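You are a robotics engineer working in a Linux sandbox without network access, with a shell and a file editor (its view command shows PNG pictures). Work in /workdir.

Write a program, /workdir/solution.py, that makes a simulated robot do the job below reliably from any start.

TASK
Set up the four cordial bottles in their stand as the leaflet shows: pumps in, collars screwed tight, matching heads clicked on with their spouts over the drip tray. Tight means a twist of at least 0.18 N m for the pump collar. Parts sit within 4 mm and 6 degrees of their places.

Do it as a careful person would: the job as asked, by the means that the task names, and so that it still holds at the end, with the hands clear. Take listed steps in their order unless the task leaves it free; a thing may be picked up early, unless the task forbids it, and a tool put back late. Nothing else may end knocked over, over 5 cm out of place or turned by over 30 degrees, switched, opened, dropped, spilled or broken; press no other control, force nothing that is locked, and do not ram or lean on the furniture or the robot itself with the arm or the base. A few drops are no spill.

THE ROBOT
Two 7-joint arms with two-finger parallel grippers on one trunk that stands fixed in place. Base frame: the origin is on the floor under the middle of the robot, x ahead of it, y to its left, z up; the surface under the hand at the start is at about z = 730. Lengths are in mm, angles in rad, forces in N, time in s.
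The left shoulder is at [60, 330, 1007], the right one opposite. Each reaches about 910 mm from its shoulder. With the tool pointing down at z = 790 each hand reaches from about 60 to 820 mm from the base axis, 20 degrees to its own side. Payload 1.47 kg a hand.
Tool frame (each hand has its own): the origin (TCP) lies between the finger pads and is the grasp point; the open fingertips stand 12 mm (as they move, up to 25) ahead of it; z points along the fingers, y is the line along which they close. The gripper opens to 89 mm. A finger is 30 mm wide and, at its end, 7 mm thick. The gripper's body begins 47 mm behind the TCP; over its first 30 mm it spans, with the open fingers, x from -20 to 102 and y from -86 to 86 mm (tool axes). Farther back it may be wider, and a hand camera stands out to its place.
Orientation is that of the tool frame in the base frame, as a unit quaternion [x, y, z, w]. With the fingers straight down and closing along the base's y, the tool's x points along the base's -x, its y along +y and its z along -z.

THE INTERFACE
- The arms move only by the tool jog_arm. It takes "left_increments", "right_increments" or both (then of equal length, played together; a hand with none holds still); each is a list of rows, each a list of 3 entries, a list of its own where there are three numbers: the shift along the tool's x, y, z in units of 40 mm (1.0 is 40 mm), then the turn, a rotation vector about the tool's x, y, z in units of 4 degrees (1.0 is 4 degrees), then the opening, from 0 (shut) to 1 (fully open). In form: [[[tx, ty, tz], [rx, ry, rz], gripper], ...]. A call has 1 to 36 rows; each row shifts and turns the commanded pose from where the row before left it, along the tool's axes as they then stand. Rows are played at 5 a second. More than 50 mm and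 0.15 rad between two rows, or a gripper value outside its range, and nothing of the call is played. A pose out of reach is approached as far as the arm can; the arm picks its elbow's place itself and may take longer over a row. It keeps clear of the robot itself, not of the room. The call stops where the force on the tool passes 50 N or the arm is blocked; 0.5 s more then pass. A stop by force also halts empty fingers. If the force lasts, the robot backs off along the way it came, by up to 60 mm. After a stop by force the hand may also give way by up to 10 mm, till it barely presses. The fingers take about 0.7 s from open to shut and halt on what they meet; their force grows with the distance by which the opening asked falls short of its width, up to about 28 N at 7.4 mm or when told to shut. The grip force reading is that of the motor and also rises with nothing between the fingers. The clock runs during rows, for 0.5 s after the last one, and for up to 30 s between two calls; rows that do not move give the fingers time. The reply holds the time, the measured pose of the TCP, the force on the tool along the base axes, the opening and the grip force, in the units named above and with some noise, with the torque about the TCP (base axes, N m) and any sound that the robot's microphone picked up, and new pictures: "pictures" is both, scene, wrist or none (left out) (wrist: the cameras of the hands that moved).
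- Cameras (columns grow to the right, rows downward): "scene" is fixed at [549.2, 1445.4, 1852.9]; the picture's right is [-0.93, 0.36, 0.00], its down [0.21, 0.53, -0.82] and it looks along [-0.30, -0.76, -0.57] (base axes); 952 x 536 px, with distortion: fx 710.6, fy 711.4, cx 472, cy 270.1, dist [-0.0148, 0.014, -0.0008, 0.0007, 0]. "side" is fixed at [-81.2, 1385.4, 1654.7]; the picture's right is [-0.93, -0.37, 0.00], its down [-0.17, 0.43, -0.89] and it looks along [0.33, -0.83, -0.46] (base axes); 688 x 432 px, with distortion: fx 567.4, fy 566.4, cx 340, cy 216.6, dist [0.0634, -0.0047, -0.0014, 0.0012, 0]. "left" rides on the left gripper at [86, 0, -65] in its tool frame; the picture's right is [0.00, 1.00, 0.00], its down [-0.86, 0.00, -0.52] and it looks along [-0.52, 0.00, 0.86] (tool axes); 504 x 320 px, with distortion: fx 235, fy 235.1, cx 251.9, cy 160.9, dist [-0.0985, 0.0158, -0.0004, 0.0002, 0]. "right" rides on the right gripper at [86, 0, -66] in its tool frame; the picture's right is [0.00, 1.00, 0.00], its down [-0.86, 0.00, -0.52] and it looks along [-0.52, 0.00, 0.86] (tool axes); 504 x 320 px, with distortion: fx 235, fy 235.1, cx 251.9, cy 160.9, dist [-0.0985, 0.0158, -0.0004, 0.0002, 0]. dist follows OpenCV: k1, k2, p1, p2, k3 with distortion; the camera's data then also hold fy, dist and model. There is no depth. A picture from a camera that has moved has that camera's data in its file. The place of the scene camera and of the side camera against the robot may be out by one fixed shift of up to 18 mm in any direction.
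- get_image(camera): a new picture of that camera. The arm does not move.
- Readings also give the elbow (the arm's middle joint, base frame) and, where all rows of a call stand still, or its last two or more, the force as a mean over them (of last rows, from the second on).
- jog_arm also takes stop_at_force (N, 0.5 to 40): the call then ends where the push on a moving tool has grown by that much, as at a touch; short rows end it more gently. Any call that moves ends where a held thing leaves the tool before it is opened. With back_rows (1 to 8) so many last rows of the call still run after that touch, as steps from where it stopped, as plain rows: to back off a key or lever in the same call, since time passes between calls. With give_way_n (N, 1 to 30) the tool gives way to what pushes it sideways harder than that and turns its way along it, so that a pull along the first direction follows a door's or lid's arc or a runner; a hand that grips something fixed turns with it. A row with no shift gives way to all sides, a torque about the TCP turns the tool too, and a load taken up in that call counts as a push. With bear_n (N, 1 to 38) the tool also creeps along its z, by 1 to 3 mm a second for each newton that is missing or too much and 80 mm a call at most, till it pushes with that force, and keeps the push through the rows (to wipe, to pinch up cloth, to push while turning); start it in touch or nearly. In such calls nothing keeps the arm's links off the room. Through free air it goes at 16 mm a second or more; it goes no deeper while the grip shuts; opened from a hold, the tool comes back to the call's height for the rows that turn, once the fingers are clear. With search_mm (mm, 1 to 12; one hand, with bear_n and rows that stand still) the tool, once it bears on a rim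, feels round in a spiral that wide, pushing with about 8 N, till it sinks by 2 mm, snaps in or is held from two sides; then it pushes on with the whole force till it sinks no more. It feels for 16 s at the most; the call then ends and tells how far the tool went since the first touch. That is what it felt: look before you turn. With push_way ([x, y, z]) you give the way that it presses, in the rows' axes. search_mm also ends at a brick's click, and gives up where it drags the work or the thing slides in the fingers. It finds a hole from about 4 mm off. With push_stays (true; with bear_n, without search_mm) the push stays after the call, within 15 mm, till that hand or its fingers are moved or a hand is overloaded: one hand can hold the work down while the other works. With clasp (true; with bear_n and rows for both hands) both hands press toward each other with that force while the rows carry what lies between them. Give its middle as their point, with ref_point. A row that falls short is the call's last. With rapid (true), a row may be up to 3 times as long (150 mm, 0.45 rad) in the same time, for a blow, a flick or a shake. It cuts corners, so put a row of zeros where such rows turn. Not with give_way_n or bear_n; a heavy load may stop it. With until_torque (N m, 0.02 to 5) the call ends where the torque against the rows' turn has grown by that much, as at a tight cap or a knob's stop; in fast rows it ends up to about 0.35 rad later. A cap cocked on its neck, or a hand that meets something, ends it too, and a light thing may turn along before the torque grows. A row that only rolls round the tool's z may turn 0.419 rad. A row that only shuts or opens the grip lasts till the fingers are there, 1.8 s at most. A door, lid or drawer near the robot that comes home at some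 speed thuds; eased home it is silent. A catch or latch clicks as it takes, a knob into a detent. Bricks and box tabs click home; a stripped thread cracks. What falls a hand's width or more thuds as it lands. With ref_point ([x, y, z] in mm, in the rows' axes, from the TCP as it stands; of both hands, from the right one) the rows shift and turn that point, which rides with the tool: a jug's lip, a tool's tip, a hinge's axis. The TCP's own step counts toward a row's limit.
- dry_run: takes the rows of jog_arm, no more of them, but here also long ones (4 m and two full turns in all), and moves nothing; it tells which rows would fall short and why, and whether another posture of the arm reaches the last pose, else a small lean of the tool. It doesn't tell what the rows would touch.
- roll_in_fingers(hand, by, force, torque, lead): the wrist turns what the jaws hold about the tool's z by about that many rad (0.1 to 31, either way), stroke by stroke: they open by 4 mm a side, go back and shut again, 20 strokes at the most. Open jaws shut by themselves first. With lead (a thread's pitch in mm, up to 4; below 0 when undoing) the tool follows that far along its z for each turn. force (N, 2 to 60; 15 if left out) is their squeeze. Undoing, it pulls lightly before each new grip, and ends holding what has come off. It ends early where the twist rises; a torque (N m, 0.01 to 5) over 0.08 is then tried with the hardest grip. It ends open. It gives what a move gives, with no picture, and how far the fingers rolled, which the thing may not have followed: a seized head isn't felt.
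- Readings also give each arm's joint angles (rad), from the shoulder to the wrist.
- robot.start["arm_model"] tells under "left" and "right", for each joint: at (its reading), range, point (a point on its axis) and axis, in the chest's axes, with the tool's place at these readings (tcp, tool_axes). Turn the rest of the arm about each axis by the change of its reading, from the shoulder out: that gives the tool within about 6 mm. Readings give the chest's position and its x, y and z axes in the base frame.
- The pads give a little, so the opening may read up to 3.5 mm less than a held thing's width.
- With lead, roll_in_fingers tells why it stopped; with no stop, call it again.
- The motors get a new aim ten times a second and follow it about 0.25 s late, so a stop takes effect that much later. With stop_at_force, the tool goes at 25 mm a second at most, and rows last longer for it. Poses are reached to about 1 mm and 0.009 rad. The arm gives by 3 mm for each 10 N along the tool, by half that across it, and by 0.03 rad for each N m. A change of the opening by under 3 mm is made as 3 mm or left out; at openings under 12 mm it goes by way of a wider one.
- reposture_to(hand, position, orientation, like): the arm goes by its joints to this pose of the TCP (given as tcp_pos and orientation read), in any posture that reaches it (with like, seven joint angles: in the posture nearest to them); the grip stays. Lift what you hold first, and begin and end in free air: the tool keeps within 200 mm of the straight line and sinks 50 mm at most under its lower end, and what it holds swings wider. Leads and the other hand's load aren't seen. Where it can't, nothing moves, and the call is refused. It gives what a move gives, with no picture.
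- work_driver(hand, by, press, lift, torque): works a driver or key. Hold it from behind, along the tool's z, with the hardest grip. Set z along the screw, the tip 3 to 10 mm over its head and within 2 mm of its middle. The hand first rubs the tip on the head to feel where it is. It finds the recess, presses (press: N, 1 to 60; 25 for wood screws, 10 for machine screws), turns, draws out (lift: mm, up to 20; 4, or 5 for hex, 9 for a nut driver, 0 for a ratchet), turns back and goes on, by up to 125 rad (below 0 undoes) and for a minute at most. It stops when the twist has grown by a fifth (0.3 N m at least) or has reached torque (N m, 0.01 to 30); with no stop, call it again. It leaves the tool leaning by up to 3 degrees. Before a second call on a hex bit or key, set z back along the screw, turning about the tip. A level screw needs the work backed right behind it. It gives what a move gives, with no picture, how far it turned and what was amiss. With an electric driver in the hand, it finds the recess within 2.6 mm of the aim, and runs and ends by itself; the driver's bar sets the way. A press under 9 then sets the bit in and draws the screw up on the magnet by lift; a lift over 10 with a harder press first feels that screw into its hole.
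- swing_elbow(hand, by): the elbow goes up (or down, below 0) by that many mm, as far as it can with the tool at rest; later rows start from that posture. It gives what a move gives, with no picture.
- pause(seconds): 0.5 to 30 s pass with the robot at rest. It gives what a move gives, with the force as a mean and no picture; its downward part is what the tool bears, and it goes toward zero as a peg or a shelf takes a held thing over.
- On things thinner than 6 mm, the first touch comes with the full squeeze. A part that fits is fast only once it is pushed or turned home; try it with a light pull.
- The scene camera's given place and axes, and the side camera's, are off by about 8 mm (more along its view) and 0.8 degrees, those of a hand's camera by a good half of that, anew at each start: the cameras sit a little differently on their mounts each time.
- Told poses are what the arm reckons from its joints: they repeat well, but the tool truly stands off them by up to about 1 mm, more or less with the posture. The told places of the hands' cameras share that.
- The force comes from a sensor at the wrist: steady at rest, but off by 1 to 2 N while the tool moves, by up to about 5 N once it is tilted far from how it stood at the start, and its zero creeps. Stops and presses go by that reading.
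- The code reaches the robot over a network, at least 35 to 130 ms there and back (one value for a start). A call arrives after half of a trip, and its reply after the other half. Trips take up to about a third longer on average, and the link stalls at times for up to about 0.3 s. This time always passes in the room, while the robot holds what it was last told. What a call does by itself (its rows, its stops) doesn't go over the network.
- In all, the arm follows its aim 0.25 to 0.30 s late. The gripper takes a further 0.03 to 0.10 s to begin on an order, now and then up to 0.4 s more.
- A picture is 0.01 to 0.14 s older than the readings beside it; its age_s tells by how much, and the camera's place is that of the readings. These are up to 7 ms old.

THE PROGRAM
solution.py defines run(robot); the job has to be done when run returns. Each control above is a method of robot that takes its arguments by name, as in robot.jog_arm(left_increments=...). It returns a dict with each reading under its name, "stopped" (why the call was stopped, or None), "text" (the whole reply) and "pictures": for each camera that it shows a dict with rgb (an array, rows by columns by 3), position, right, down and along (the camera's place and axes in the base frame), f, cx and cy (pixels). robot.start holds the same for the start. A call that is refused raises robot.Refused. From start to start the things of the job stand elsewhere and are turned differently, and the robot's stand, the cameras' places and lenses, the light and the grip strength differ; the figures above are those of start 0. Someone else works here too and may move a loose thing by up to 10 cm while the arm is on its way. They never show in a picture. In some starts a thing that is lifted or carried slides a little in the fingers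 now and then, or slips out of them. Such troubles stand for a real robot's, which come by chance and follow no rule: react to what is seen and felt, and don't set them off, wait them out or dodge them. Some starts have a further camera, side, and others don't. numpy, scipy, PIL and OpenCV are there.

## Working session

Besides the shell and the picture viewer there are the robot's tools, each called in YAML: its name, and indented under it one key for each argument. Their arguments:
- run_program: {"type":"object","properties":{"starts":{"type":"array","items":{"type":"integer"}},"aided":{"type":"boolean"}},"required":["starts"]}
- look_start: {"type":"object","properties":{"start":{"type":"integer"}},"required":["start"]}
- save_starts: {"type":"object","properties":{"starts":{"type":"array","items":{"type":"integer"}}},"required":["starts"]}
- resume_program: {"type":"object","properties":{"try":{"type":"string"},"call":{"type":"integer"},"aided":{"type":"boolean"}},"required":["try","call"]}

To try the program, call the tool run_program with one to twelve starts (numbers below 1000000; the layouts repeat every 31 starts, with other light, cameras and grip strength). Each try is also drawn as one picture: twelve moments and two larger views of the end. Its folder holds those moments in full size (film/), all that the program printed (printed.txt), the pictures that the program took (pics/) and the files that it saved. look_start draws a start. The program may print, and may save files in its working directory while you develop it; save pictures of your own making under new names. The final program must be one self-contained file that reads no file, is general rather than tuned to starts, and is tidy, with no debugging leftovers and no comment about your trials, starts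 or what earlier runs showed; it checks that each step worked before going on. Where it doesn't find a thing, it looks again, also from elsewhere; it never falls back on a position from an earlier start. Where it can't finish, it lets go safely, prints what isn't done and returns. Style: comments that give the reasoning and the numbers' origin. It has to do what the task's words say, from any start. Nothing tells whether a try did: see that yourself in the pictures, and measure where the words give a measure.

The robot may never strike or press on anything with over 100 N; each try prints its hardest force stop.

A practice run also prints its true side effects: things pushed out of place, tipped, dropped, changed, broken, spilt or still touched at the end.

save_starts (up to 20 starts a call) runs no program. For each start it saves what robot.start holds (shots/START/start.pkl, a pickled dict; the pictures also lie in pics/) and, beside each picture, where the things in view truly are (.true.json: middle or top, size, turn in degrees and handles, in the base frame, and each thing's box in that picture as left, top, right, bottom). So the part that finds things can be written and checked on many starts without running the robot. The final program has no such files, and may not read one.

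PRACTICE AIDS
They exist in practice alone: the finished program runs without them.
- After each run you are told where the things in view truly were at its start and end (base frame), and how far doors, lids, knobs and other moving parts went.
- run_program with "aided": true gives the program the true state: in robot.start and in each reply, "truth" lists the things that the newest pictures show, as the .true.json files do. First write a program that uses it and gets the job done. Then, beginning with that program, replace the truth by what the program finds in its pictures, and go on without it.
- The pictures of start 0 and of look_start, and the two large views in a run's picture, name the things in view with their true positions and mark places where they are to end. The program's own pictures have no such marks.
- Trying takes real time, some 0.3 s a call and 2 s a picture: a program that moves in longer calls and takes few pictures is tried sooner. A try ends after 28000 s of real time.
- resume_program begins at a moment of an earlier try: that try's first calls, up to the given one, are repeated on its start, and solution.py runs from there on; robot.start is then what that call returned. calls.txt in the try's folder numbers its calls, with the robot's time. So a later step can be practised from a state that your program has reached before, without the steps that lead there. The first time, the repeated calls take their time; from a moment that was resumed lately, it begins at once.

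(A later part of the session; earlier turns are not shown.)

```bash
cd /workdir; cat src/p2_vision.py
```

```text
class Thing:
    def __init__(self, name, shape, colour=None, pose=None):
        self.name, self.shape, self.colour, self.pose = name, shape, colour, pose
        self.base = None        # the thing that it sits in or on, if any
        self.lay = None         # the pose that it was last picked up from
        self.missed_at = np.zeros(3)    # where a close look last failed to show it

    def at(self, pose):
        return Thing(self.name, self.shape, self.colour, pose)

    def nearness(self, eye, points, grow):
        local = apply(inv(self.pose), np.vstack([eye, points]))
        return self.shape.nearness(local[0], local[1:], grow)

    @property
    def middle(self):
        return apply(self.pose, (self.shape.low + self.shape.high)[None] / 2)[0]

    @property
    def lowest(self):
        return apply(self.pose, self.shape.points)[:, 2].min()

    @property
    def radius(self):
        return norm(self.shape.high - self.shape.low) / 2


# ---------------------------------------------------------------- pictures

FOCAL, CANVAS = 235.0, np.array([568, 352])     # pinhole that holds a hand camera's picture
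PINHOLE = np.array([[FOCAL, 0, CANVAS[0] / 2], [0, FOCAL, CANVAS[1] / 2], [0, 0, 1]])


def sample(image, pixels):
    if not pixels.size:
        return np.zeros(pixels.shape[:2] + image.shape[2:])
    return cv2.remap(image, pixels.astype(np.float32), None, cv2.INTER_LINEAR)


def ramp(value, zero, one):
    return np.clip((value - zero) / (one - zero), 0, 1)


class View:
    """A hand camera's picture, rid of lens distortion, with the camera's pose."""

    def __init__(self, picture, pose, blockers, gain=1.0):
        lens = np.array([[picture["f"], 0, picture["cx"]],
                         [0, picture.get("fy", picture["f"]), picture["cy"]], [0, 0, 1]])
        source = cv2.initUndistortRectifyMap(lens, np.array(picture.get("dist", np.zeros(5))),
                                             None, PINHOLE, CANVAS, cv2.CV_32FC2)[0]
        rgb = np.float32(picture["rgb"]) / 255
        self.rgb = cv2.remap(rgb, source, None, cv2.INTER_CUBIC, borderMode=cv2.BORDER_REPLICATE)
        self.pose, self.gain = pose, gain
        self.masks = {}
        # The palm can show in the lowest rows.
        self.clear = sample(np.ones(rgb.shape[:2], np.uint8)[:-20], source)
        for thing in blockers:
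            self.clear &= 1 - self.silhouette(thing)
        self.clear = cv2.erode(self.clear, np.ones((5, 5), np.uint8))

    @property
    def eye(self):
        return self.pose[:3, 3]

    def project(self, points):
        local = (points - self.eye) @ self.pose[:3, :3]
        return FOCAL * local[..., :2] / np.maximum(local[..., 2:], 1) + CANVAS / 2

    def ahead(self, points):
        """Those of the points that lie well in front of the camera."""
        return points[(points - self.eye) @ self.pose[:3, 2] > 0.2 * norm(points - self.eye) + 12]

    def silhouette(self, thing):
        image = np.zeros(CANVAS[::-1], np.uint8)
        for solid in thing.shape.solids:
            points = self.ahead(apply(thing.pose, solid.points))
            if len(points):
                hull = cv2.convexHull(np.int32(16 * self.project(points)))
                cv2.fillConvexPoly(image, hull, 1, shift=4)
        return image

    def depth(self, things):
        """The distance from the camera to the nearest of the things, for each pixel."""
        image = np.full(CANVAS[::-1], 1e4, np.float32)
        for thing in things:
            rows, columns = np.nonzero(self.silhouette(thing))
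            rays = np.c_[np.c_[columns, rows] - CANVAS / 2, np.full(len(rows), FOCAL)]
            near = thing.nearness(self.eye, apply(self.pose, rays / norm(rays)[:, None]), 1.0)
            image[rows, columns] = np.minimum(image[rows, columns], 1 / (near + 1e-4))
        return image

    def mask(self, colour):
        """How much each pixel looks like that colour, from 0 to 1."""
        if colour not in self.masks:
            self.masks[colour] = np.float32(colour_mask(self.rgb * self.gain, colour))
        return self.masks[colour]


def colour_mask(rgb, colour):
    """The limits lie between the colours as measured with the table's wood at WOOD:
    hue 3 red, 26 the stand, 35 the table, 47 yellow, 139 green, 181 teal."""
    rgb = np.float32(np.clip(cv2.GaussianBlur(rgb, None, 0.5), 0.01, None))
    hue, saturation, value = cv2.split(cv2.cvtColor(rgb, cv2.COLOR_RGB2HSV))

    def band(centre, half, fade):
        return ramp(abs(wrap(hue - centre)), half + fade, half) * ramp(value * saturation, 0.04, 0.09)

    # Grey things differ from their background only by degree, so these masks are slopes.
    if colour == "black":
        return 1.6 * ramp(np.log(value), -0.3, -3.0) * ramp(value * saturation, 0.2, 0.07)
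    if colour == "white":
        return ramp(np.log(rgb.min(2)), -1.3, -0.1) * ramp(saturation, 0.5, 0.2)
    if colour == "pale":        # white, also in shade or tinged by light from the wood
        return ramp(saturation - 0.1 * band(42, 12, 8), 0.26, 0.16) * ramp(value, 0.15, 0.25)
    if colour == "edge":
        step = cv2.morphologyEx(rgb, cv2.MORPH_GRADIENT, np.ones((3, 3), np.uint8))
        return ramp(norm(step), 0.05, 0.15) * cv2.dilate(ramp(saturation, 0.25, 0.15), None)
    if colour == "yellow":      # near the wood in hue, but far purer
        pure = ramp((rgb[..., 1] - rgb[..., 2]) / value, 0.42, 0.54) * band(50, 12, 5)
        return np.maximum(pure, band(56, 11, 4) * ramp(saturation, 0.25, 0.4))
    centre, half, fade, pale = {"red": (0, 10, 6, 0.25), "brown": (24, 5, 3, 0.25),
                                "green": (132, 24, 8, 0.15), "teal": (181, 14, 8, 0.15)}[colour]
    return band(centre, half, fade) * ramp(saturation, pale, pale + 0.2)


WOOD = np.array([0.68, 0.55, 0.36])


def white_balance(views):
    """Gains that bring the table's wood, the brighter and redder half of what the
    views show at table height, to WOOD."""
    grid = np.stack(np.meshgrid(np.arange(380, 720, 8), np.arange(-550, 600, 8), TABLE), -1)[:, :, 0]
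    rgb = np.vstack([sample(v.rgb, v.project(grid))[sample(v.clear, v.project(grid)) > 0]
                     for v in views])
    rgb = rgb[rgb[:, 1] > np.percentile(rgb[:, 1], 30)]
    redness = rgb[:, 0] / (rgb[:, 2] + 0.01)
    return WOOD / np.median(rgb[redness > np.median(redness)], axis=0)


def outline(thing, view, others=()):
    """Points 2 px apart on a thing's visible edges, with their normals in the
    picture, and whether they are on its border against the background."""
    points, normals = [np.zeros((0, 3))], [np.zeros((0, 2))]
    lines = [*thing.shape.lines, *(thing.shape.fine if norm(thing.middle - view.eye) < 200 else ())]
    for corners, solid in [(solid.points, True) for solid in thing.shape.solids] + [(line, False) for line in lines]:
        corners = view.ahead(apply(thing.pose, corners))
        if len(corners) < 4:
            continue
        pixels = view.project(corners)
        order = cv2.convexHull(np.float32(pixels), returnPoints=False)[:, 0] if solid \
            else np.arange(len(corners))
        order = np.r_[order, order[0]]
        sides = np.diff(pixels[order], axis=0)
        length = np.r_[0, np.cumsum(norm(sides) + 1e-6)]
        along = np.arange(0, length[-1], 2.0)
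        points.append(np.stack([np.interp(along, length, c) for c in corners[order].T], 1))
        normals.append(sides[np.searchsorted(length, along, "right") - 1, ::-1] * (1, -1))
    points, normals = np.vstack(points), np.vstack(normals)
    normals /= norm(normals)[:, None] + 1e-9

    seen = sample(view.clear, view.project(points)[None])[0] > 0
    seen &= thing.nearness(view.eye, points, -0.15) < 1
    for other in others:
        if other is not thing and in_front(other, thing, view):
            seen &= other.nearness(view.eye, points, 1.0) < 1.02
    points, normals = points[seen], normals[seen]
    beside = points + normals @ view.pose[:3, :2].T * 1.5 / FOCAL * norm(points - view.eye)[:, None]
    return points, normals, thing.nearness(view.eye, beside, 0) == 0


def in_front(other, thing, view):
    ray, offset = thing.middle - view.eye, other.middle - view.eye
    part = np.clip(offset @ ray / (ray @ ray), 0, 1)
    return norm(offset - part * ray) < other.radius + part * thing.radius


# ---------------------------------------------------------------- fitting

class Edges:
    """Edge strength in a picture along the normals through a thing's outline."""

    def __init__(self, thing, view, others, reach, by_colour=False):
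        self.view = view
        points, normals, border = outline(thing, view, others)
        glare = thing.shape is COLLAR and norm(thing.middle - view.eye) < 260   # as bright as the mat
        pale = by_colour and thing.shape is PUMP                                # it hardly differs from grey
        by_colour = by_colour and not glare and thing.colour not in ("edge", "white")
        keep = border if by_colour else np.ones(len(points), bool)
        self.points, self.normals, self.start = points[keep], normals[keep], view.project(points[keep])
        self.offsets = np.arange(-reach - 1, reach + 1.1, 0.5)
        if not keep.any():
            return
        taps = np.arange(-reach - 1.5, reach + 1.6, 0.5)
        pixels = self.start[:, None] + taps[:, None] * self.normals[:, None]
        tangents = self.normals[:, None, ::-1] * (0.7, -0.7)
        image = view.mask(thing.colour) if by_colour else view.rgb
        values = sum(sample(image, pixels + k * tangents) for k in (-1, 0, 1)) / 3
        fall = values[:, :-2] - values[:, 2:]
        self.strength = 0.2 * np.maximum(fall, 0) if by_colour else norm(fall)
        before, here, after = self.strength[:, :-2], self.strength[:, 1:-1], self.strength[:, 2:]
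        peak = (here > before) & (here >= after)
        self.peaks = self.offsets[1:-1] + peak * 0.25 * (after - before) \
            / np.maximum(2 * here - before - after, 1e-6)
        # Grain makes steps of up to 0.02 a pixel; from 0.06 on, an edge is plain.
        self.trust = peak * here ** 2 / (here ** 2 + 0.04 ** 2)
        self.appeal = peak * here ** 0.7
        if pale:
            self.trust *= sample(view.mask("pale"), pixels[:, 2:-2] - 2 * self.normals[:, None])

    def moved(self, motion):
        return ((self.view.project(apply(motion, self.points)) - self.start) * self.normals).sum(-1)

    def match(self, motion, spread):
        """For each point, the way to the likeliest edge, and a weight for it."""
        miss = self.peaks - self.moved(motion)[:, None]
        best = (self.appeal * np.exp(-0.5 * (miss / (1.5 * spread)) ** 2)).argmax(1)
        chosen = np.arange(len(best)), best
        return miss[chosen], self.trust[chosen] / (1 + (miss[chosen] / spread) ** 2)


def fit(sights, frame, sigma, others=(), reach=8):
    """The motion that brings things onto the edges in pictures. `sights` pairs views
    with things at their expected poses, which they may leave together by about `sigma`
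    along and about the axes of `frame`. The search narrows from `reach` pixels: first to
    the border of a thing's colour, which is hard to mistake, then to the sharp edges."""
    nudges = np.array([0.05] * 3 + [5e-4] * 3)
    step, prior = np.zeros(6), np.diag(1 / np.square(np.maximum(sigma, 1e-5)))
    first = sights[0][1][0]
    if first.shape in (PUMP, COLLAR):       # their turn about their own axis can't be seen
        prior[3:, 3:] += 1e8 * np.outer(*[first.pose[:3, 2] @ frame[:3, :3]] * 2)

    def motion(step):
        return frame @ from_step(step) @ inv(frame)

    for pixels in (r for r in (30, 20, 13, 8, 4, 2, 1.2) if r <= reach):
        start, edges = motion(step), []
        for view, things in sights:
            moved = [thing.at(start @ thing.pose) for thing in things]
            edges += [Edges(thing, view, [*others, *moved], pixels, pixels > 2) for thing in moved]
        edges = [e for e in edges if len(e.points)]
        for spread in pixels * np.array([0.8, 0.6, 0.45, 0.35]) if edges else ():
            motions = np.array([motion(step + d) for d in np.vstack([np.zeros(6), np.diag(nudges)])]) @ inv(start)
            moved = np.hstack([e.moved(motions) for e in edges])
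            slope = (moved[1:] - moved[0]) / nudges[:, None]
            miss, weight = np.hstack([e.match(motions[0], spread) for e in edges])
            weight /= max(spread, 1) ** 2
            step += np.linalg.solve(slope * weight @ slope.T + prior, slope * weight @ miss - prior @ step)
    return motion(step)


def fitted(thing, views, frame, sigma, others=(), reach=8):
    return thing.at(fit([(view, [thing]) for view in views], frame, sigma, others, reach) @ thing.pose)


def matched(things, views, others, by_colour=False):
    """The share of the outline of one or more things that lies on edges, or on their colours'
    borders. A match on one side only, as along a mat's edge, is discounted, and twenty
    points count as missed, so that a mere glimpse proves little."""
    total, count = 0.0, 20
    for thing, view in itertools.product(np.atleast_1d(things), views):
        edges = Edges(thing, view, others, 2, by_colour)
        if len(edges.points):
            weight = edges.match(np.eye(4), 1.3 if by_colour else 0.8)[1]
            total += max(weight.sum() - norm((weight - weight.mean()) @ edges.normals), 0)
            count += len(weight)
    return total / count


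def agreement(things, views, others):
    """From 0 to 1, how well both edges and colours bear out that the things are there."""
    return np.sqrt(matched(things, views, others) * matched(things, views, others, True))


def spun(part, views, span=180):
    """A fit loses a head's thin spout if that is 10 degrees off. So where the colour shows
    the spout in another direction, this gives the head's pose turned that way, in a list."""
    if part.shape is not HEAD:
        return []
    yaws, votes = np.arange(-span, span, 2), 0
    poses = np.array([part.pose @ turn("z", yaw) for yaw in yaws])
    for view, (aside, weight) in itertools.product(views, ((0, 2), (-7, -1), (7, -1))):
        pixels = view.project(apply(poses, np.linspace((aside, -26, 19), (aside, -50, 18.3), 9)))
        votes += weight * (sample(view.mask(part.colour), pixels) * sample(view.clear, pixels)).sum(1)
    return [poses[np.argmax(votes)]] if abs(yaws[np.argmax(votes)]) > 4 else []


def wrong_end(collar, views):
    """Whether a collar really lies end for end. The outline is the same both ways, but the light steps
    all round the 16 mm hole in its top, or, by over 0.17 more in its logarithm, round the 29 mm mouth."""
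    rings = np.array([ring(radius, 0) for radius in (6.4, 10, 12.4, 16)])
    votes = 0.0
    for view in views:
        eye, steps = apply(inv(collar.pose), view.eye[None])[0], []
        for centre in itertools.product((-1.3, 0, 1.3), (-1.3, 0, 1.3), [COLLAR.high[2] * (eye[2] > 0)]):
            pixels = view.project(apply(collar.pose, rings + centre))
            light = np.log(sample(view.rgb, pixels).clip(0).sum(2) + 0.05)
            steps.append(np.percentile(abs(light[1::2] - light[::2]), 35, axis=1))
        hole, mouth = np.max(steps, 0)
        if abs(eye[2]) > 0.4 * norm(eye) and sample(view.clear, pixels).mean() > 0.8:
            votes += np.sign(eye[2]) * (mouth - hole - 0.17)
    return votes > 0


def levelled(part):
    """The part turned into the nearest plain rest, and by how many degrees it is tipped from that."""
    upward = max((rest[2, :3] for rest, _ in RESTS[part.shape]), key=lambda up: up @ part.pose[2, :3])
    level = Rotation.align_vectors([UP], [part.pose[:3, :3] @ upward])[0].as_rotvec()
    return part.at(from_step(np.r_[part.middle, level]) @ shift(*-part.middle) @ part.pose), np.degrees(norm(level))


def settle(part, views, others, reach=8):
    """Fit a part that lies about. It may be tipped from a mat's edge down to the table, which
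    makes 11 degrees or more; a fit within 7 degrees of a plain rest is levelled. Pictures
    tell height poorly, so it is only used to choose between the table and a mat."""
    for pixels in (reach, 2):
        part = fitted(part, views, shift(*part.middle), (15, 15, 3, 0.15, 0.15, 0.3), others, pixels)
    level, tipped = levelled(part)
    part = level if tipped < 7 else part
    if part.lowest < MAT + 4:
        part.pose = raised(part.pose, (MAT if part is level and part.lowest > TABLE + 3 else TABLE) - part.lowest)
    return fitted(part, views, shift(*part.middle), (15, 15, 0, 0, 0, 0.3), others, min(reach, 4))


# ---------------------------------------------------------------- searching

CELL = 4.0
GRID = np.stack(np.meshgrid(np.arange(180, 1140, CELL), np.arange(-760, 800, CELL), indexing="ij"), -1)


@functools.lru_cache(None)
def probes(shape, number):
    """Points in a resting shape and points beside it, as seen from above."""
    rest = RESTS[shape][number][0]
    if shape is RACK:           # grey on grey: known by the edges of its bar alone
        edge = np.array([(x, y, 130) for x in range(-130, 131, 10) for y in (-15, 15)]
                        + [(x, y, 130) for x in (-130, 130) for y in range(-12, 13, 3)])
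        return apply(rest, edge), apply(rest, np.vstack([edge * (1.07, 1.6, 1), edge * (0.93, 0.4, 1)]))
    if shape is LEAFLET:        # only its margin is plain white
        margin = np.array([(x, 0, -150) for x in range(-200, 201, 16)]
                          + [(x, 0, z) for x in (-207, 207) for z in range(-140, 0, 14)])
        return [apply(rest @ LEAFLET_LEAN @ shift(z=156), margin * scale) for scale in (1, 1.08)]
    # The stand's tray is not brown, and a pump's thin tube hardly shows.
    solids = {STAND: shape.solids[:1], PUMP: shape.solids[2 - number:]}.get(shape, shape.solids)
    thing, random = Thing("", Shape(solids), pose=rest), np.random.default_rng(0)
    inner = apply(rest, np.vstack([random.dirichlet(np.full(len(s.points), 2 / len(s.points)),
                                                    48 // len(solids)) @ s.points for s in solids]))
    angle = 2.4 * np.arange(len(inner))

    def walked_out(grow):
        points = inner.copy()
        for _ in range(450):
            within = thing.nearness(1e5 * UP, points, grow) > 0
            points[within, :2] += np.c_[np.cos(angle), np.sin(angle)][within]
        return points

    return np.vstack([inner, walked_out(-1.9)]), walked_out(6)


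def search(thing, riders, views, others, wanted, lift):
    """Likely poses for things of this look on the table, or `lift` above it. The pictures
    vote on a grid for the colour, and each way of resting is swept over the votes at all
    turns. Bottles that ride on the thing hide much of it, so their colours count too."""
    depths = [np.where(view.clear, view.depth(others), 0) for view in views]

    @functools.lru_cache(None)
    def votes(colour, z):
        points = np.float32(np.insert(GRID, 2, z, -1))
        total, count = 0, 0.5   # half a vote against, so that barely seen places lose
        for view, depth in zip(views, depths):
            pixels = view.project(points)
            seen = sample(depth, pixels) > norm(points - view.eye) - 6
            total, count = total + seen * sample(view.mask(colour), pixels), count + seen
        return (np.pad(np.float32(total / count), 75),
                np.pad(np.float32((total + 0.25) / count) ** 2, 75, constant_values=1))

    def mean_vote(points, layer, colour=thing.colour):
        return sum(votes(colour, int(z * CELL))[layer][75 + i:75 + i + len(GRID), 75 + j:75 + j + GRID.shape[1]]
                   for i, j, z in np.int32(np.round(points / CELL))) / len(points)

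    for number, (rest, span) in enumerate(RESTS[thing.shape]):
        inner, outer = probes(thing.shape, number)
        middle = inner[:, :2].mean(0)
        peaks = []
        for yaw in np.arange(0, span, np.degrees(2 * CELL / norm(inner[:, :2] - middle).max())):
            spin = turn("z", yaw) @ shift(*-middle, lift)
            score = mean_vote(apply(spin, inner), 0) - np.sqrt(mean_vote(apply(spin, outer), 1))
            for bottle in (rider for rider in riders if rider.shape is BOTTLE):
                points = apply(spin @ rest @ inv(thing.pose) @ bottle.pose, ring(20, 100)[::4])
                score += mean_vote(points, 0, bottle.colour) / 2
            for _ in range(wanted + 2):
                i, j = np.unravel_index(score.argmax(), score.shape)
                peaks.append((score[i, j], shift(*GRID[i, j]) @ spin))
                cv2.circle(score, (j, i), 6, -9, -1)
        tried = []
        for _, place in sorted(peaks, key=lambda peak: -peak[0]):
            points = apply(place, inner)
            if len(tried) < wanted + 3 and all(norm(points - p).mean() > 25 for p in tried):
                tried.append(points)
                yield place @ rest


def calibrate(views, widths, mount):
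    """The camera's true pose on the hand, from how it sees the fingers. It is off the
    told one by some 4 mm and 0.3 degrees along and about each axis."""
    fingers = [[Thing("fingers", Shape(finger_solids(w)), "black", np.eye(4))] for w in widths]
    return inv(fit(list(zip(views, fingers)), mount, [4] * 3 + [0.005] * 3, reach=30)) @ mount


def true_up(views, things, mount):
    """The fingers fix the camera's direction only roughly. Things of known height, seen
    from opposite sides, correct it. The views are changed to suit."""
    tools = [view.pose @ inv(mount) for view in views]
    for view in views:
        view.pose = mount
    sights = [(view, [thing.at(inv(tool) @ thing.pose) for thing in things]) for view, tool in zip(views, tools)]
    mount = inv(fit(sights, shift(z=10), (0, 0, 0, 0.005, 0.005, 0.005), reach=4)) @ mount
    for view, tool in zip(views, tools):
        view.pose = tool @ mount
    return mount
```

```bash
cd /workdir; sed -n 1,290p src/p3_arm.py
```

```text
# ---------------------------------------------------------------- the arms

OPEN, EMPTY = 89.0, 3.0     # the full opening, and less than the thinnest part's width
TOUCH = 6                   # N; the reading is off by up to 2 while the arm moves
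STRIDE = 20                 # the longest row, which makes 100 mm a second


class Mishap(Exception):
    """A step did not go as expected. After a new look round it can be tried again."""


class Refusal(Mishap):
    """The robot would not make a move."""


class Arm:
    def __init__(self, robot, readings, side):
        self.robot, self.readings, self.side = robot, readings, side
        model = robot.start["arm_model"][side]
        chest = shift(*readings["chest position"])
        chest[:3, :3] = np.transpose(readings["chest axes"])
        self.zero, self.limits = np.array(model["at"]), np.array(model["range"])
        self.pivots = apply(chest, np.array(model["point"]))
        self.axes = model["axis"] / norm(model["axis"])[:, None] @ chest[:3, :3].T
        self.tool = chest @ shift(*model["tcp"])
        self.tool[:3, :3] @= Rotation.from_matrix(np.transpose(model["tool_axes"])).as_matrix()
        self.opening = OPEN                 # as last asked for
        self.load = self.grasp = None       # the held thing, and how it was taken
        self.hold = None                    # its pose in the tool frame
        self.mount = self.gain = None       # the camera's pose there, and its white balance

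    @property
    def pose(self):
        pose = shift(*self.read("tcp_pos"))
        pose[:3, :3] = Rotation.from_quat(self.read("orientation")).as_matrix()
        return pose

    @property
    def width(self):
        return float(self.read("gripper_width"))

    def read(self, name):
        return np.array(self.readings[f"{self.side}_{name}"])

    def call(self, control, **arguments):
        try:
            reply = getattr(self.robot, control)(**arguments)
        except self.robot.Refused as refusal:
            raise Refusal(f"the {self.side} arm refused a move: {refusal}") from refusal
        self.readings.update(reply)
        if self.load and (self.width < EMPTY or "left the tool" in (reply["stopped"] or "")):
            lost, self.load.pose, self.load = self.load.name, None, None
            raise Mishap(f"the {lost} has slipped out of the fingers")
        if self.load:
            self.load.pose = self.pose @ self.hold
        return reply

    def play(self, poses, **options):
        """One row for the step from each of the poses to the next."""
        steps = [to_step(inv(a) @ b) for a, b in itertools.pairwise(poses)]
        rows = [[(step[:3] / 40).tolist(), (np.degrees(step[3:]) / 4).tolist(), self.opening / OPEN] for step in steps]
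        return self.call("jog_arm", **{f"{self.side}_increments": rows}, **options)

    def jog(self, pose, pace=0.1, **options):
        """A straight line, turning by `pace` rad a row at most. It is reckoned from the measured
        pose, so a move that goes on the way the last one went also takes out the joints' slack."""
        move = to_step(inv(self.pose) @ pose)
        count = int(max(norm(move[:3]) / STRIDE, norm(move[3:]) / pace)) + 1
        return self.play([from_step(share * move) for share in np.linspace(0, 1, count + 1)], **options)

    def carry(self, joints):
        """Go the way of a swing at a fraction of its speed, since a part that slips out keeps that speed."""
        def way(count):
            return self.forward(np.linspace(self.read("joint angles"), joints, count + 1))[0]

        paces = [to_step(inv(a @ point) @ b @ point).reshape(2, 3) / ((STRIDE,), (0.12,))
                 for a, b in itertools.pairwise(way(10)) for point in (self.hold, np.eye(4))]
        poses = way(int(10 * norm(paces).max()) + 1)
        for first in range(0, len(poses) - 1, 36):
            if reason := self.play(poses[first:first + 37])["stopped"]:
                raise Mishap(f"the {self.side} arm was stopped on its way: {reason}")

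    def grip(self, opening):
        self.opening = min(float(opening), OPEN)
        self.jog(self.pose)

    def swing(self, pose, joints, splits=3):
        """Go by the joints. The robot refuses a swing that tips a load on the way;
        its two halves tip it less, and a short piece can be jogged."""
        try:
            reply = self.call("reposture_to", hand=self.side, position=pose[:3, 3].tolist(),
                              orientation=Rotation.from_matrix(pose[:3, :3]).as_quat().tolist(),
                              like=joints.tolist()) if splits >= 0 else self.jog(pose)
        except Refusal:
            if splits < 0:
                raise
            middle = (self.read("joint angles") + joints) / 2
            self.swing(self.forward(middle[None])[0][0], middle, splits - 1)
            return self.swing(pose, joints, splits - 1)
        if reply["stopped"]:
            raise Mishap(f"the {self.side} arm was stopped on its way: {reply['stopped']}")

    def snapshot(self):
        """A picture, and the hand as it stood then."""
        return self.jog(self.pose, pictures="wrist")["pictures"][self.side], self.hand()

    def hand(self):
        return Thing("hand", hand_shape(round(self.width)), pose=self.pose)

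    def forward(self, joints):
        """For rows of joint angles the tool's pose, and each joint's point and axis."""
        pose, pivots, axes = np.tile(np.eye(4), (len(joints), 1, 1)), [], []
        for angle, pivot, axis in zip((joints - self.zero).T[..., None, None], self.pivots, self.axes):
            pivots.append(apply(pose, pivot[None])[:, 0])
            axes.append(pose[:, :3, :3] @ axis)
            twist = np.zeros((4, 4))
            twist[:3] = np.c_[np.cross(np.eye(3), axis), np.cross(pivot, axis)]
            pose = pose @ (np.eye(4) + np.sin(angle) * twist + (1 - np.cos(angle)) * (twist @ twist))
        return pose @ self.tool, np.stack(pivots, 1), np.stack(axes, 1)

    def forearm(self, joints):
        """The middles of balls of radius 55 that hold the arm from the elbow to the hand. It bulges
        outward along the axes of the elbow and the wrist; the right arm is the left one's mirror image."""
        tool, pivots, axes = self.forward(joints)
        axes = axes if self.side == "left" else -axes
        elbow = np.array([(0, 0), (45, 0)]) @ axes[:, 3:5]
        wrist = np.array([(0, 0), (0, 42), (40, 45), (80, 42), (120, 22), (160, 0), (205, 0), (250, 10)]) @ axes[:, 4:6]
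        return np.hstack([pivots[:, 3:4] + elbow, pivots[:, 5:6] + wrist, pivots[:, 6:],
                          apply(tool, np.array([(0, 0, -200), (0, 0, -245)]))])

    def solve(self, poses, margin=1.0):
        """Joint angles for the poses, and which are in reach with a margin for corrections.
        The third joint stays at zero: that keeps the elbow high and away from the trunk."""
        poses = np.array(poses)
        joints = np.tile([0, 0.1, 0, 1.5, 0, 1.2, 0.0], (len(poses), 1))
        wanted = poses[:, :3, 3] - 200 * poses[:, :3, 2] - self.pivots[0]
        now = self.forward(joints[:1])[0][0, :3, 3] - self.pivots[0]
        joints[:, 0] = (np.arctan2(wanted[:, 1], wanted[:, 0]) - np.arctan2(now[1], now[0])) * self.axes[0, 2]
        free = [0, 1, 3, 4, 5]
        for _ in range(16):
            tool, pivots, axes = self.forward(joints)
            slope = np.dstack([np.cross(axes, tool[:, None, :3, 3] - pivots) / 300,
                               np.cross(axes, tool[:, None, :3, 2])])[:, free]
            miss = np.hstack([(poses - tool)[:, :3, 3] / 300, (poses - tool)[:, :3, 2]])
            step = np.linalg.solve(slope @ np.swapaxes(slope, 1, 2) + 1e-3 * np.eye(5), slope @ miss[..., None])
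            joints[:, free] += np.clip(step[..., 0], -0.3, 0.3)
        joints[:, 6] = np.arctan2((np.cross(tool[:, :3, 0], poses[:, :3, 0]) * axes[:, 6]).sum(1),
                                  (tool[:, :3, 0] * poses[:, :3, 0]).sum(1))
        stretch = norm(pivots[:, 5] - pivots[:, 0])
        slack = norm(pivots[:, 3] - pivots[:, 0]) + norm(pivots[:, 5] - pivots[:, 3]) - stretch
        spare = np.minimum(joints - self.limits[:, 0], self.limits[:, 1] - joints).min(1)
        # Neither at a joint's end, nor stretched out straight, nor folded against the robot.
        return joints, (norm(miss) < 1e-3) & (spare > 0.15 * margin) & (slack > 8 * margin) \
            & (stretch > 215 + 15 * margin) & (pivots[:, 5, 0] > 170 + 20 * margin)


# ---------------------------------------------------------------- the scene

COLOURS = ("teal", "green", "red", "yellow")    # the leaflet's order: mint, lime, cherry, lemon
# Things agree with their pictures by 0.35 to 0.7, in glare or shadow by 0.25. The best
# look-alike on the whole table stays under 0.25, the best at a given place under 0.15.
SEEN, FAINT, THERE = 0.28, 0.22, 0.19


def tool_at(x, y, z, yaw, lean=0.0):
    """A tool pose; with a lean above zero the fingers point away from the camera's side."""
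    return shift(x, y, z) @ turn("z", yaw) @ turn("y", -lean) @ DOWN


# Poses above everything on the table that show all of it in reach, from three sides.
LOOKOUTS = {"left": [(400, 120, 1080, 0, -10), (500, 230, 1070, 270), (480, 200, 1080, 90),
                     (400, 420, 1090, 345, -10)],
            "right": [(480, -130, 1060, 270), (480, -180, 1060, 90), (480, -450, 1050, 90),
                      (540, -330, 1050, 30, -10), (400, -420, 1070, 15, -12)]}


class Scene:
    """What is known of the table, and moving and looking about in it."""

    def __init__(self, robot):
        readings = dict(robot.start)
        self.arms = [Arm(robot, readings, side) for side in ("left", "right")]
        self.stand, self.rack = Thing("stand", STAND, "brown"), Thing("pump rack", RACK, "edge")
        self.bottles = {c: Thing(f"{c} bottle", BOTTLE, c) for c in COLOURS}
        self.pumps = [Thing("pump", PUMP, "white") for _ in COLOURS]
        self.collars = [Thing("collar", COLLAR, "black") for _ in COLOURS]
        self.heads = {c: Thing(f"{c} head", HEAD, c) for c in COLOURS}
        self.leaflet = Thing("leaflet", LEAFLET, "white")
        self.things = [self.stand, self.rack, self.leaflet,
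                       *self.bottles.values(), *self.pumps, *self.heads.values(), *self.collars]

    def other_arm(self, arm):
        return self.arms[arm is self.arms[0]]

    def holder(self, thing):
        return next((arm for arm in self.arms if arm.load is thing), None)

    def known(self, *but):
        return [thing for thing in self.things if thing.pose is not None and thing not in but]

    def riders(self, thing):
        return [rider for rider in self.known() if rider.base is thing]

    def move(self, thing, pose):
        """Note a thing's new pose; what sits on it goes along."""
        for rider in self.riders(thing):
            rider.pose = pose @ inv(thing.pose) @ rider.pose
        thing.pose = pose

    # ---- keeping clear

    def obstacles(self, arm):
        return self.known(arm.load) + [self.other_arm(arm).hand()]

    @staticmethod
    def gaps(points, obstacles, far=40.0):
        """For each row of points, its least distance to the obstacles, up to `far`."""
        flat = points.reshape(-1, 3)
        least, low, high = np.full(len(flat), far), flat.min(0) - far, flat.max(0) + far
        for thing in obstacles:
            corners = apply(thing.pose, thing.shape.points)
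            if (corners.min(0) < high).all() and (corners.max(0) > low).all():
                local = apply(inv(thing.pose), flat)
                near = ((local > thing.shape.low - far) & (local < thing.shape.high + far)).all(1)
                least[near] = np.minimum(least[near], thing.shape.gap(local[near]))
        return least.reshape(points.shape[:-1]).min(-1)

    def clearance(self, arm, joints, width, obstacles, floor=MAT):
        """The room round the hand and the forearm in these postures. The floor's height is known well,
        so the fingertips may come closer to it. Far to the side of the things there may be a wall."""
        hand, forearm = apply(arm.forward(joints)[0], hand_shape(round(width)).skin), arm.forearm(joints)
        sides = [-350, 350] + [thing.middle[1] for thing in self.known()]
        return np.min([self.gaps(hand, obstacles), 4 * (hand[..., 2].min(1) - floor - 2),
                       self.gaps(forearm, obstacles, 95.0) - 55, forearm[..., 2].min(1) - MAT - 55,
                       forearm[..., 1].min(1) - min(sides) + 150, max(sides) + 150 - forearm[..., 1].max(1)], 0)

    def room(self, arm, joints):
        """The room round the arm as it is now, and round its load."""
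        obstacles = self.obstacles(arm)
        room = self.clearance(arm, joints, arm.width, obstacles)
        if arm.load:
            load = apply(arm.forward(joints)[0] @ arm.hold, arm.load.shape.skin)
            room = np.min([room, self.gaps(load, obstacles), load[..., 2].min(1) - MAT], 0)
        return room

    @staticmethod
    def hidden(point, eyes, obstacles):
        return np.max([thing.nearness(point, eyes, 3) for thing in obstacles], 0) > 1

    def peril(self, points):
        """How bad it would be to lose a load with these points. It tumbles about as far as it falls or is tall.
        The table's edge is some 290 before the rack, and from the rack on a hand finds little room."""
        height, inside = points[..., 2].min(-1) - TABLE, points[..., 0].mean(-1) - self.rack.pose[0, 3] + 290
        tumble = np.maximum(height, 1.2 * np.ptp(points[..., 2], axis=-1)).clip(80, 180)
        return ramp(height, 70, 200) + 6 * ramp(inside / tumble, 1, -0.3) + 2 * ramp(inside, 200, 290)

    def route(self, arm, target, cramped):
        """Postures to swing through, if any. Swings keep a berth, except near the two ends. An empty
        hand keeps high, above things that may have been moved; a load is kept low and over the table."""
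        poses, berth = [target], 22 if arm.load and not cramped else 15
        if arm.load:
            climb = arm.load.at(target @ arm.hold).lowest - arm.load.lowest
            poses += [shift(*share * (arm.pose - target)[:2, 3]) @ shift(x, 0, z) @ target
                      for share in (0.1, 0.4, 0.7) for x in (-110, 0, 110) for z in (0, 12 - climb)]
        for end in (arm.pose, target):
            inward = (arm.pivots[0] - end[:3, 3]) * (1, 1, 0)
            poses += [raised(raised(end, back, inward / norm(inward)), rise) for back in (0, 60, 130)
                      for rise in np.unique(np.clip(1100 - end[2, 3], 0, (60, 100, 130, 170, 220)))]
            if cramped:
                poses += [raised(end, far, -end[:3, 2]) for far in (30, 80)]
                poses += [shift(*aside) @ end for far, rise in ((30, 30), (70, 10), (70, 70))
                          for aside in ring(far, rise)[::4]]
        joints, reached = arm.solve(poses, 0.3)
        if not reached[0]:
            raise Mishap(f"a pose is out of the {arm.side} arm's reach")
        nodes = np.vstack([arm.read("joint angles"), joints[reached]])
        load = apply(arm.hold, arm.load.shape.points[::20]) if arm.load else np.zeros((0, 3))
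        marks = np.vstack([load, hand_shape(round(arm.width)).points[::40]])

        def trail(a, b, count):
            return apply(arm.forward(np.linspace(nodes[a], nodes[b], count))[0], marks)

        def cost(a, b):
            points = trail(a, b, 9)
            steps = np.diff(points, axis=0)
            if arm.load:
                risk, run = self.peril(points[:, :len(load)]), steps[:, :len(load)]
            else:
```

```bash
cd /workdir; sed -n 291,560p src/p3_arm.py
```

```text
                risk, run = ramp(points[..., 2].min(1), 930, 860), steps[..., :2]
            return 40 + 30 * abs(nodes[a] - nodes[b]).max() + norm(steps).mean(1).sum() \
                + 1.5 * norm(run).mean(1) @ (risk[1:] + risk[:-1])

        def free(a, b):
            length = norm(np.diff(trail(a, b, 9), axis=0)).max(1).sum()
            gone = np.linspace(0, length, int(length / 12) + 3)
            needed = np.minimum(berth, np.minimum(spare[a] + 0.1 * gone, spare[b] + 0.1 * gone[::-1]))
            return (self.room(arm, np.linspace(nodes[a], nodes[b], len(gone))) > needed).all()

        spare = np.r_[np.minimum(self.room(arm, nodes[:2]) - 3, 6), np.full(len(nodes), 7 if cramped else berth)]
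        queue, closed = [(0.0, [0])], set()
        while queue:
            spent, path = heapq.heappop(queue)
            if path[-1] in closed or len(path) > 1 and not free(*path[-2:]):
                continue
            if path[-1] == 1:
                return list(nodes[path])
            closed.add(path[-1])
            for node in set(range(len(nodes))) - closed:
                heapq.heappush(queue, (spent + cost(path[-1], node), path + [node]))
        return []

    def travel(self, arm, target):
        """On a wide swing the robot may choose another posture than the one that was checked.
        So the swings are cut short, and the way is planned anew if that happens all the same."""
        for _ in range(4):
            path = self.route(arm, target, False) or self.route(arm, target, True)
            if not path:
                break
            steps = np.vstack([np.linspace(a, b, int(abs(a - b)[1:6].max() / 0.8) + 2)[1:]
                               for a, b in itertools.pairwise(path)])
            for pose, joints in zip([*arm.forward(steps)[0][:-1], target], steps):
                if arm.load:
                    arm.carry(joints)       # the swing then only puts the elbow right
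                arm.swing(pose, joints)
                if pose is target:
                    return
                if abs(arm.read("joint angles") - joints).max() > 0.5:
                    break
        arm.jog(raised(arm.pose, 30), stop_at_force=TOUCH)      # higher up it may find one next time
        raise Mishap(f"the {arm.side} arm has no free way")

    def park(self, arm):
        """Wait at the last lookout, on the arm's own side."""
        home = tool_at(*LOOKOUTS[arm.side][-1])
        if norm(arm.pose[:3, 3] - home[:3, 3]) > 10:
            self.travel(arm, home)

    # ---- looking

    def view(self, arm, pressed=False):
        """A new view. What the hand holds is checked in it, and then masked out."""
        picture, hand = arm.snapshot()
        view = View(picture, hand.pose @ arm.mount, [hand], arm.gain)
        if arm.load:
            self.check_hold(arm, view, pressed)
            view = View(picture, view.pose, [hand, arm.load], arm.gain)
        return view

    def check_hold(self, arm, view, pressed):
        """Between flat pads a part mostly stays as it is. It may also slide, mostly down or out, and
        swivel, above all once `pressed` on something. The less likely the change, the clearer the
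        picture has to be. Level edges count as much as upright ones, since only they show a slide."""
        part, (ahead, across, out) = arm.load, arm.pose[:3, :3].T
        frame, others = part.pose @ arm.grasp.frame, self.obstacles(arm)
        cases = [(doubt, (1, 0.2, 0, 0, 0, 0.02), pose)
                 for doubt, pose in zip((0, 0.05), (part.pose, *spun(part, [view], 40)))]
        slides = [(0, far * way) for far in np.arange(3, 8 + part.radius / 3, 2.5)
                  for way in [out] + [across[2] * across - UP] * int(out[2] > -0.99)]
        slides += [(0.006 * far, -far * out) for far in (3, 6, 9)]
        slides += [(0.01 * abs(far), far * ahead) for far in (3, -3, 6, -6)]
        cases += [(0.035 + doubt, (0.7, 0.2, 0.7, 0, 0, 0.02), shift(*by) @ part.pose) for doubt, by in slides]
        swivels = [(0.22, 0, angle) for angle in (-36, -24, -12, 12, 24, 36)]
        swivels += [(0.15, far, angle) for far in (0, -5) for angle in (0, -12, 12) if pressed]
        cases += [(doubt, (2, 0.2, 2, 0, 0.1, 0.1), raised(frame, far, out) @ turn("y", angle) @ inv(arm.grasp.frame))
                  for doubt, far, angle in swivels]
        best, score = part, 0.24
        for doubt, sigma, pose in cases:
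            guess = fitted(part.at(pose), [view], frame, sigma, others, 4 * max(sigma[0], 1))
            edges = Edges(guess, view, others, 2)
            if len(ways := edges.normals ** 2):
                if (merit := np.mean(edges.match(np.eye(4), 0.8)[1] @ ways / (ways.sum(0) + 10)) - doubt) > score:
                    best, score = guess, merit
        dev_hold(arm, view, part, best, others)  #DEV
        part.pose, arm.hold = best.pose, inv(arm.pose) @ best.pose

    def look_at(self, arm, point, like, apart, pressed):
        """A view of a point of the things `apart`, with the hand turned as nearly as it can be like
        the given pose. The stand may have been moved, so a small part stays above all that is in it."""
        turns = [shift(*-like[:3, 3]) @ like]
        turns += [tool_at(0, 0, 0, yaw, lean) for yaw in range(0, 360, 30) for lean in (0, -30)]
        options = list(itertools.product(turns, range(140, 400, 30)))
        poses = np.array([shift(*point) @ turned_by @ shift(*-(arm.mount @ (0, -0.2 * far, far, 1))[:3])
                          for turned_by, far in options])
        joints, reached = arm.solve(poses)
        eyes = (poses @ arm.mount)[:, :3, 3]
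        cost = np.array([far + 100 * norm(to_step(inv(like) @ turned_by)[3:]) for turned_by, far in options])
        cost += 300 * (self.hidden(point, eyes, self.known(arm.load, *apart)) | (eyes[:, 2] < point[2] + 100))
        load, below = apply(poses @ arm.hold, arm.load.shape.points), self.riders(self.stand) * (arm.load.shape is not BOTTLE)
        floor = max([TABLE + POCKET_RIM + 24] + [2 * thing.middle[2] - thing.lowest + 3 for thing in below])
        cost += np.where(load[..., 2].min(1) < floor, 350, 50 * self.peril(load))
        cost[~reached | (self.room(arm, joints) < 15)] = np.inf
        if cost.min() == np.inf:
            raise Mishap(f"the {arm.side} hand finds no place to look from")
        self.travel(arm, poses[cost.argmin()])
        return self.view(arm, pressed)

    def tour(self, arm):
        """Views from the arm's lookouts. The first tour also calibrates the camera,
        for which the fingers are shown at several openings."""
        shots, widths = [], []
        for lookout, opening in zip(LOOKOUTS[arm.side], (20, 50, OPEN, OPEN, OPEN)):
            self.travel(arm, tool_at(*lookout))
            if not arm.load:
                arm.grip(opening)
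            picture, hand = arm.snapshot()
            shots.append((picture, [hand, arm.load.at(arm.load.pose)] if arm.load else [hand]))
            widths.append(arm.width)

        def views():
            return [View(picture, near[0].pose @ arm.mount, near, arm.gain) for picture, near in shots]

        if arm.mount is None:
            camera = shift(*picture["position"])
            camera[:3, :3] = Rotation.from_matrix(
                np.transpose([picture[axis] for axis in ("right", "down", "along")])).as_matrix()
            arm.mount = inv(hand.pose) @ camera
            arm.gain = white_balance(views())
            arm.mount = calibrate([View(shot[0], arm.mount, [], arm.gain) for shot in shots], widths, arm.mount)
        return views()

    def look_further(self, views):
        """Views from four more places, chosen to show what the things have hidden of the table."""
        points = np.insert(GRID[15:160:6, 35:-40:6], 2, MAT + 10, -1).reshape(-1, 3)

        def shown(camera, points):      # in the picture, ahead of the fingers and not far off
            x, y, z = apply(inv(camera), points).T
            return (abs(x) < 0.9 * z) & (-0.6 * z < y) & (y < 0) & (z < 520) \
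                & ~self.hidden(camera[:3, 3], points, self.known())

        count, more = np.sum([shown(view.pose, points) for view in views], 0), []
        points, count = points[count < 2], count[count < 2]
        for arm in self.arms:
            poses = np.array([tool_at(x, arm.pivots[0, 1] + y, 1040, yaw, -10) for x in (380, 520, 660)
                              for y in (-200, 0, 200) for yaw in range(0, 360, 60)])
            joints, reached = arm.solve(poses)
            poses = poses[reached & (self.room(arm, joints) > 30)]
            shows = np.array([shown(pose @ arm.mount, points) for pose in poses])
            for _ in range(min(len(poses), 2)):
                best = np.argmax(shows @ 0.3 ** count * np.random.uniform(0.5, 1, len(poses)))  # anew each time
                count += shows[best]
                self.travel(arm, poses[best])
                more.append(self.view(arm))
            self.park(arm)
        return more

    def survey(self):
        """Look over the whole table, check each thing's place and search for the missing."""
        first = self.stand.pose is None
        self.park(self.arms[1])
        tours = {arm: self.tour(arm) for arm in self.arms}
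        views = sum(tours.values(), [])
        for things in [self.things[:2], self.things[:2], self.things] if first else []:
            self.take_stock(things, views)
            for arm, tour in tours.items() if self.known(self.leaflet) else ():
                arm.mount = true_up(tour, self.known(self.leaflet), arm.mount)
        self.take_stock(self.things, views)
        if len(self.known()) < len(self.things):
            views += self.look_further(views)
            self.take_stock(self.things, views, FAINT)      # a close look comes before any grasp
        return views

    def take_stock(self, things, views, least=SEEN):
        self.check_places(things, views)
        for thing in things:
            if thing.pose is None:
                self.find(thing, views, least)

    def check_places(self, things, views):
        for thing in things:
            loose = thing.base is not self.stand and not self.holder(thing)
            if thing.pose is not None and loose and not self.refit(thing, views, close=False):
                if len(RESTS[thing.shape]) > 1:
                    thing.pose = thing.base = None
                elif not self.find(thing, views) and thing is self.stand:
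                    raise Mishap("the stand is not to be seen")

    def appraise(self, thing, start, views, close):
        """Fit a thing and what sits on it, from the pose `start` on; gives (agreement, pose).
        Close views come from one side only, so they must be clear to change how a part lies."""
        riders = self.riders(thing)
        others = self.known(thing, *riders, *(arm.load for arm in self.arms))

        def group(pose):
            return [thing.at(pose)] + [rider.at(pose @ inv(thing.pose) @ rider.pose) for rider in riders]

        def slid(sigma, reach, pose=start):
            sights = [(view, group(pose)) for view in views]
            return fit(sights, shift(*thing.at(pose).middle), sigma, others, reach) @ pose

        def judged(measure, pose):
            moved = group(pose)
            return measure(moved, views, others + moved)

        if thing.base:      # it has a mm or two of play
            cases = [(doubt, slid((1.5, 1.5, 0, 0, 0, 0.03), 4, pose))
                     for doubt, pose in zip((0, 0.06), (start, *spun(thing, views)))]
        elif len(RESTS[thing.shape]) == 1:      # a wide search can slip along a thing whose ends don't show
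            cases = [(doubt, slid((10, 10, 0, 0, 0, 0.1), reach)) for doubt, reach in ((0, 2), (0.02, 8), (0.06, 20))]
        else:               # close up, glare can bleach out a colour
            cases = [(doubt, slid((15, 15, 0, 0, 0, 0.3), reach)) for doubt, reach in ((0, 8), (0.03, 2)) if close]
            settled = settle(thing.at(start), views, others)
            cases.append((0.1, settled.pose))
            if start is thing.pose and max(judged(matched, pose) for _, pose in cases) < 0.5:
                # A shadow may have drawn the fit aside, so it is also begun from all round.
                cases += [(0.14, settle(thing.at(shift(*aside) @ start), views, others, 8 if close else 2).pose)
                          for aside in ring(5, 0)[::5]]
            level, tipped = levelled(settled)
            if tipped > 1:
                cases += [(0.12, slid((15, 15, 0, 0, 0, 0.3), 8, raised(level.pose, z - level.lowest)))
                          for z in (TABLE, MAT)]
            if thing.shape is COLLAR:       # a mat's edge tips it by 20 degrees at most
                cases = [(doubt + 0.12 * (levelled(thing.at(pose))[1] > 22), pose) for doubt, pose in cases]
        _, pose = max(cases, key=lambda case: len(cases) > 1 and judged(matched, case[1]) - case[0])
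        if close: dev_fit("refit", thing, thing.at(pose), judged(agreement, pose), views, others)  #DEV
        return judged(agreement, pose), pose

    def refit(self, thing, views, close=True):
        """Correct a thing's pose, if the views bear out that it is about there."""
        score, pose = self.appraise(thing, thing.pose, views, close)
        if close and thing.shape is COLLAR and not thing.base and wrong_end(thing.at(pose), views):
            score, pose = self.appraise(thing, pose @ shift(z=COLLAR.high[2]) @ turn("y", 180), views, close)
        if there := score > (THERE if close else SEEN):
            self.move(thing, pose)
        return there

    def find(self, thing, views, least=SEEN):
        """Search the rack, then the table and, for what may have fallen, the stand."""
        riders = self.riders(thing)
        others = self.known(thing, *riders)
        twins = [other.middle for other in others if other.shape is thing.shape]

        def best(found):
            return max(((score, pose) for score, pose in found
                        if all(norm(thing.at(pose).middle - twin) > 22 for twin in twins)),
                       key=lambda item: item[0], default=(0, shift()))

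        score, pose = best([])
        if thing.shape is PUMP and self.rack.pose is not None:
            slots = [thing.at(self.rack.pose @ shift(x, 0, 8)) for x in SLOT_X]
            if (found := best((agreement(slot, views, others), slot.pose) for slot in slots))[0] > SEEN:
                (score, pose), thing.base = found, self.rack
        wanted = 4 if thing.shape is COLLAR else 1
        doubt = 0.1 * (thing.shape is PUMP)     # a mat's edge can pass for a lying pump
        for lifts in ([0], [TRAY - 3, POCKET_RIM - 3]) if len(RESTS[thing.shape]) > 1 else ([0],):
            if score <= SEEN:
                starts = [start for lift in lifts for start in search(thing, riders, views, others, wanted, lift)]
                found = (self.appraise(thing, start, views, False) for start in starts)
                score, pose = best([(score, pose)] + [(merit - doubt, place) for merit, place in found])
        if score > least:
            self.move(thing, pose)
        return score > least
```

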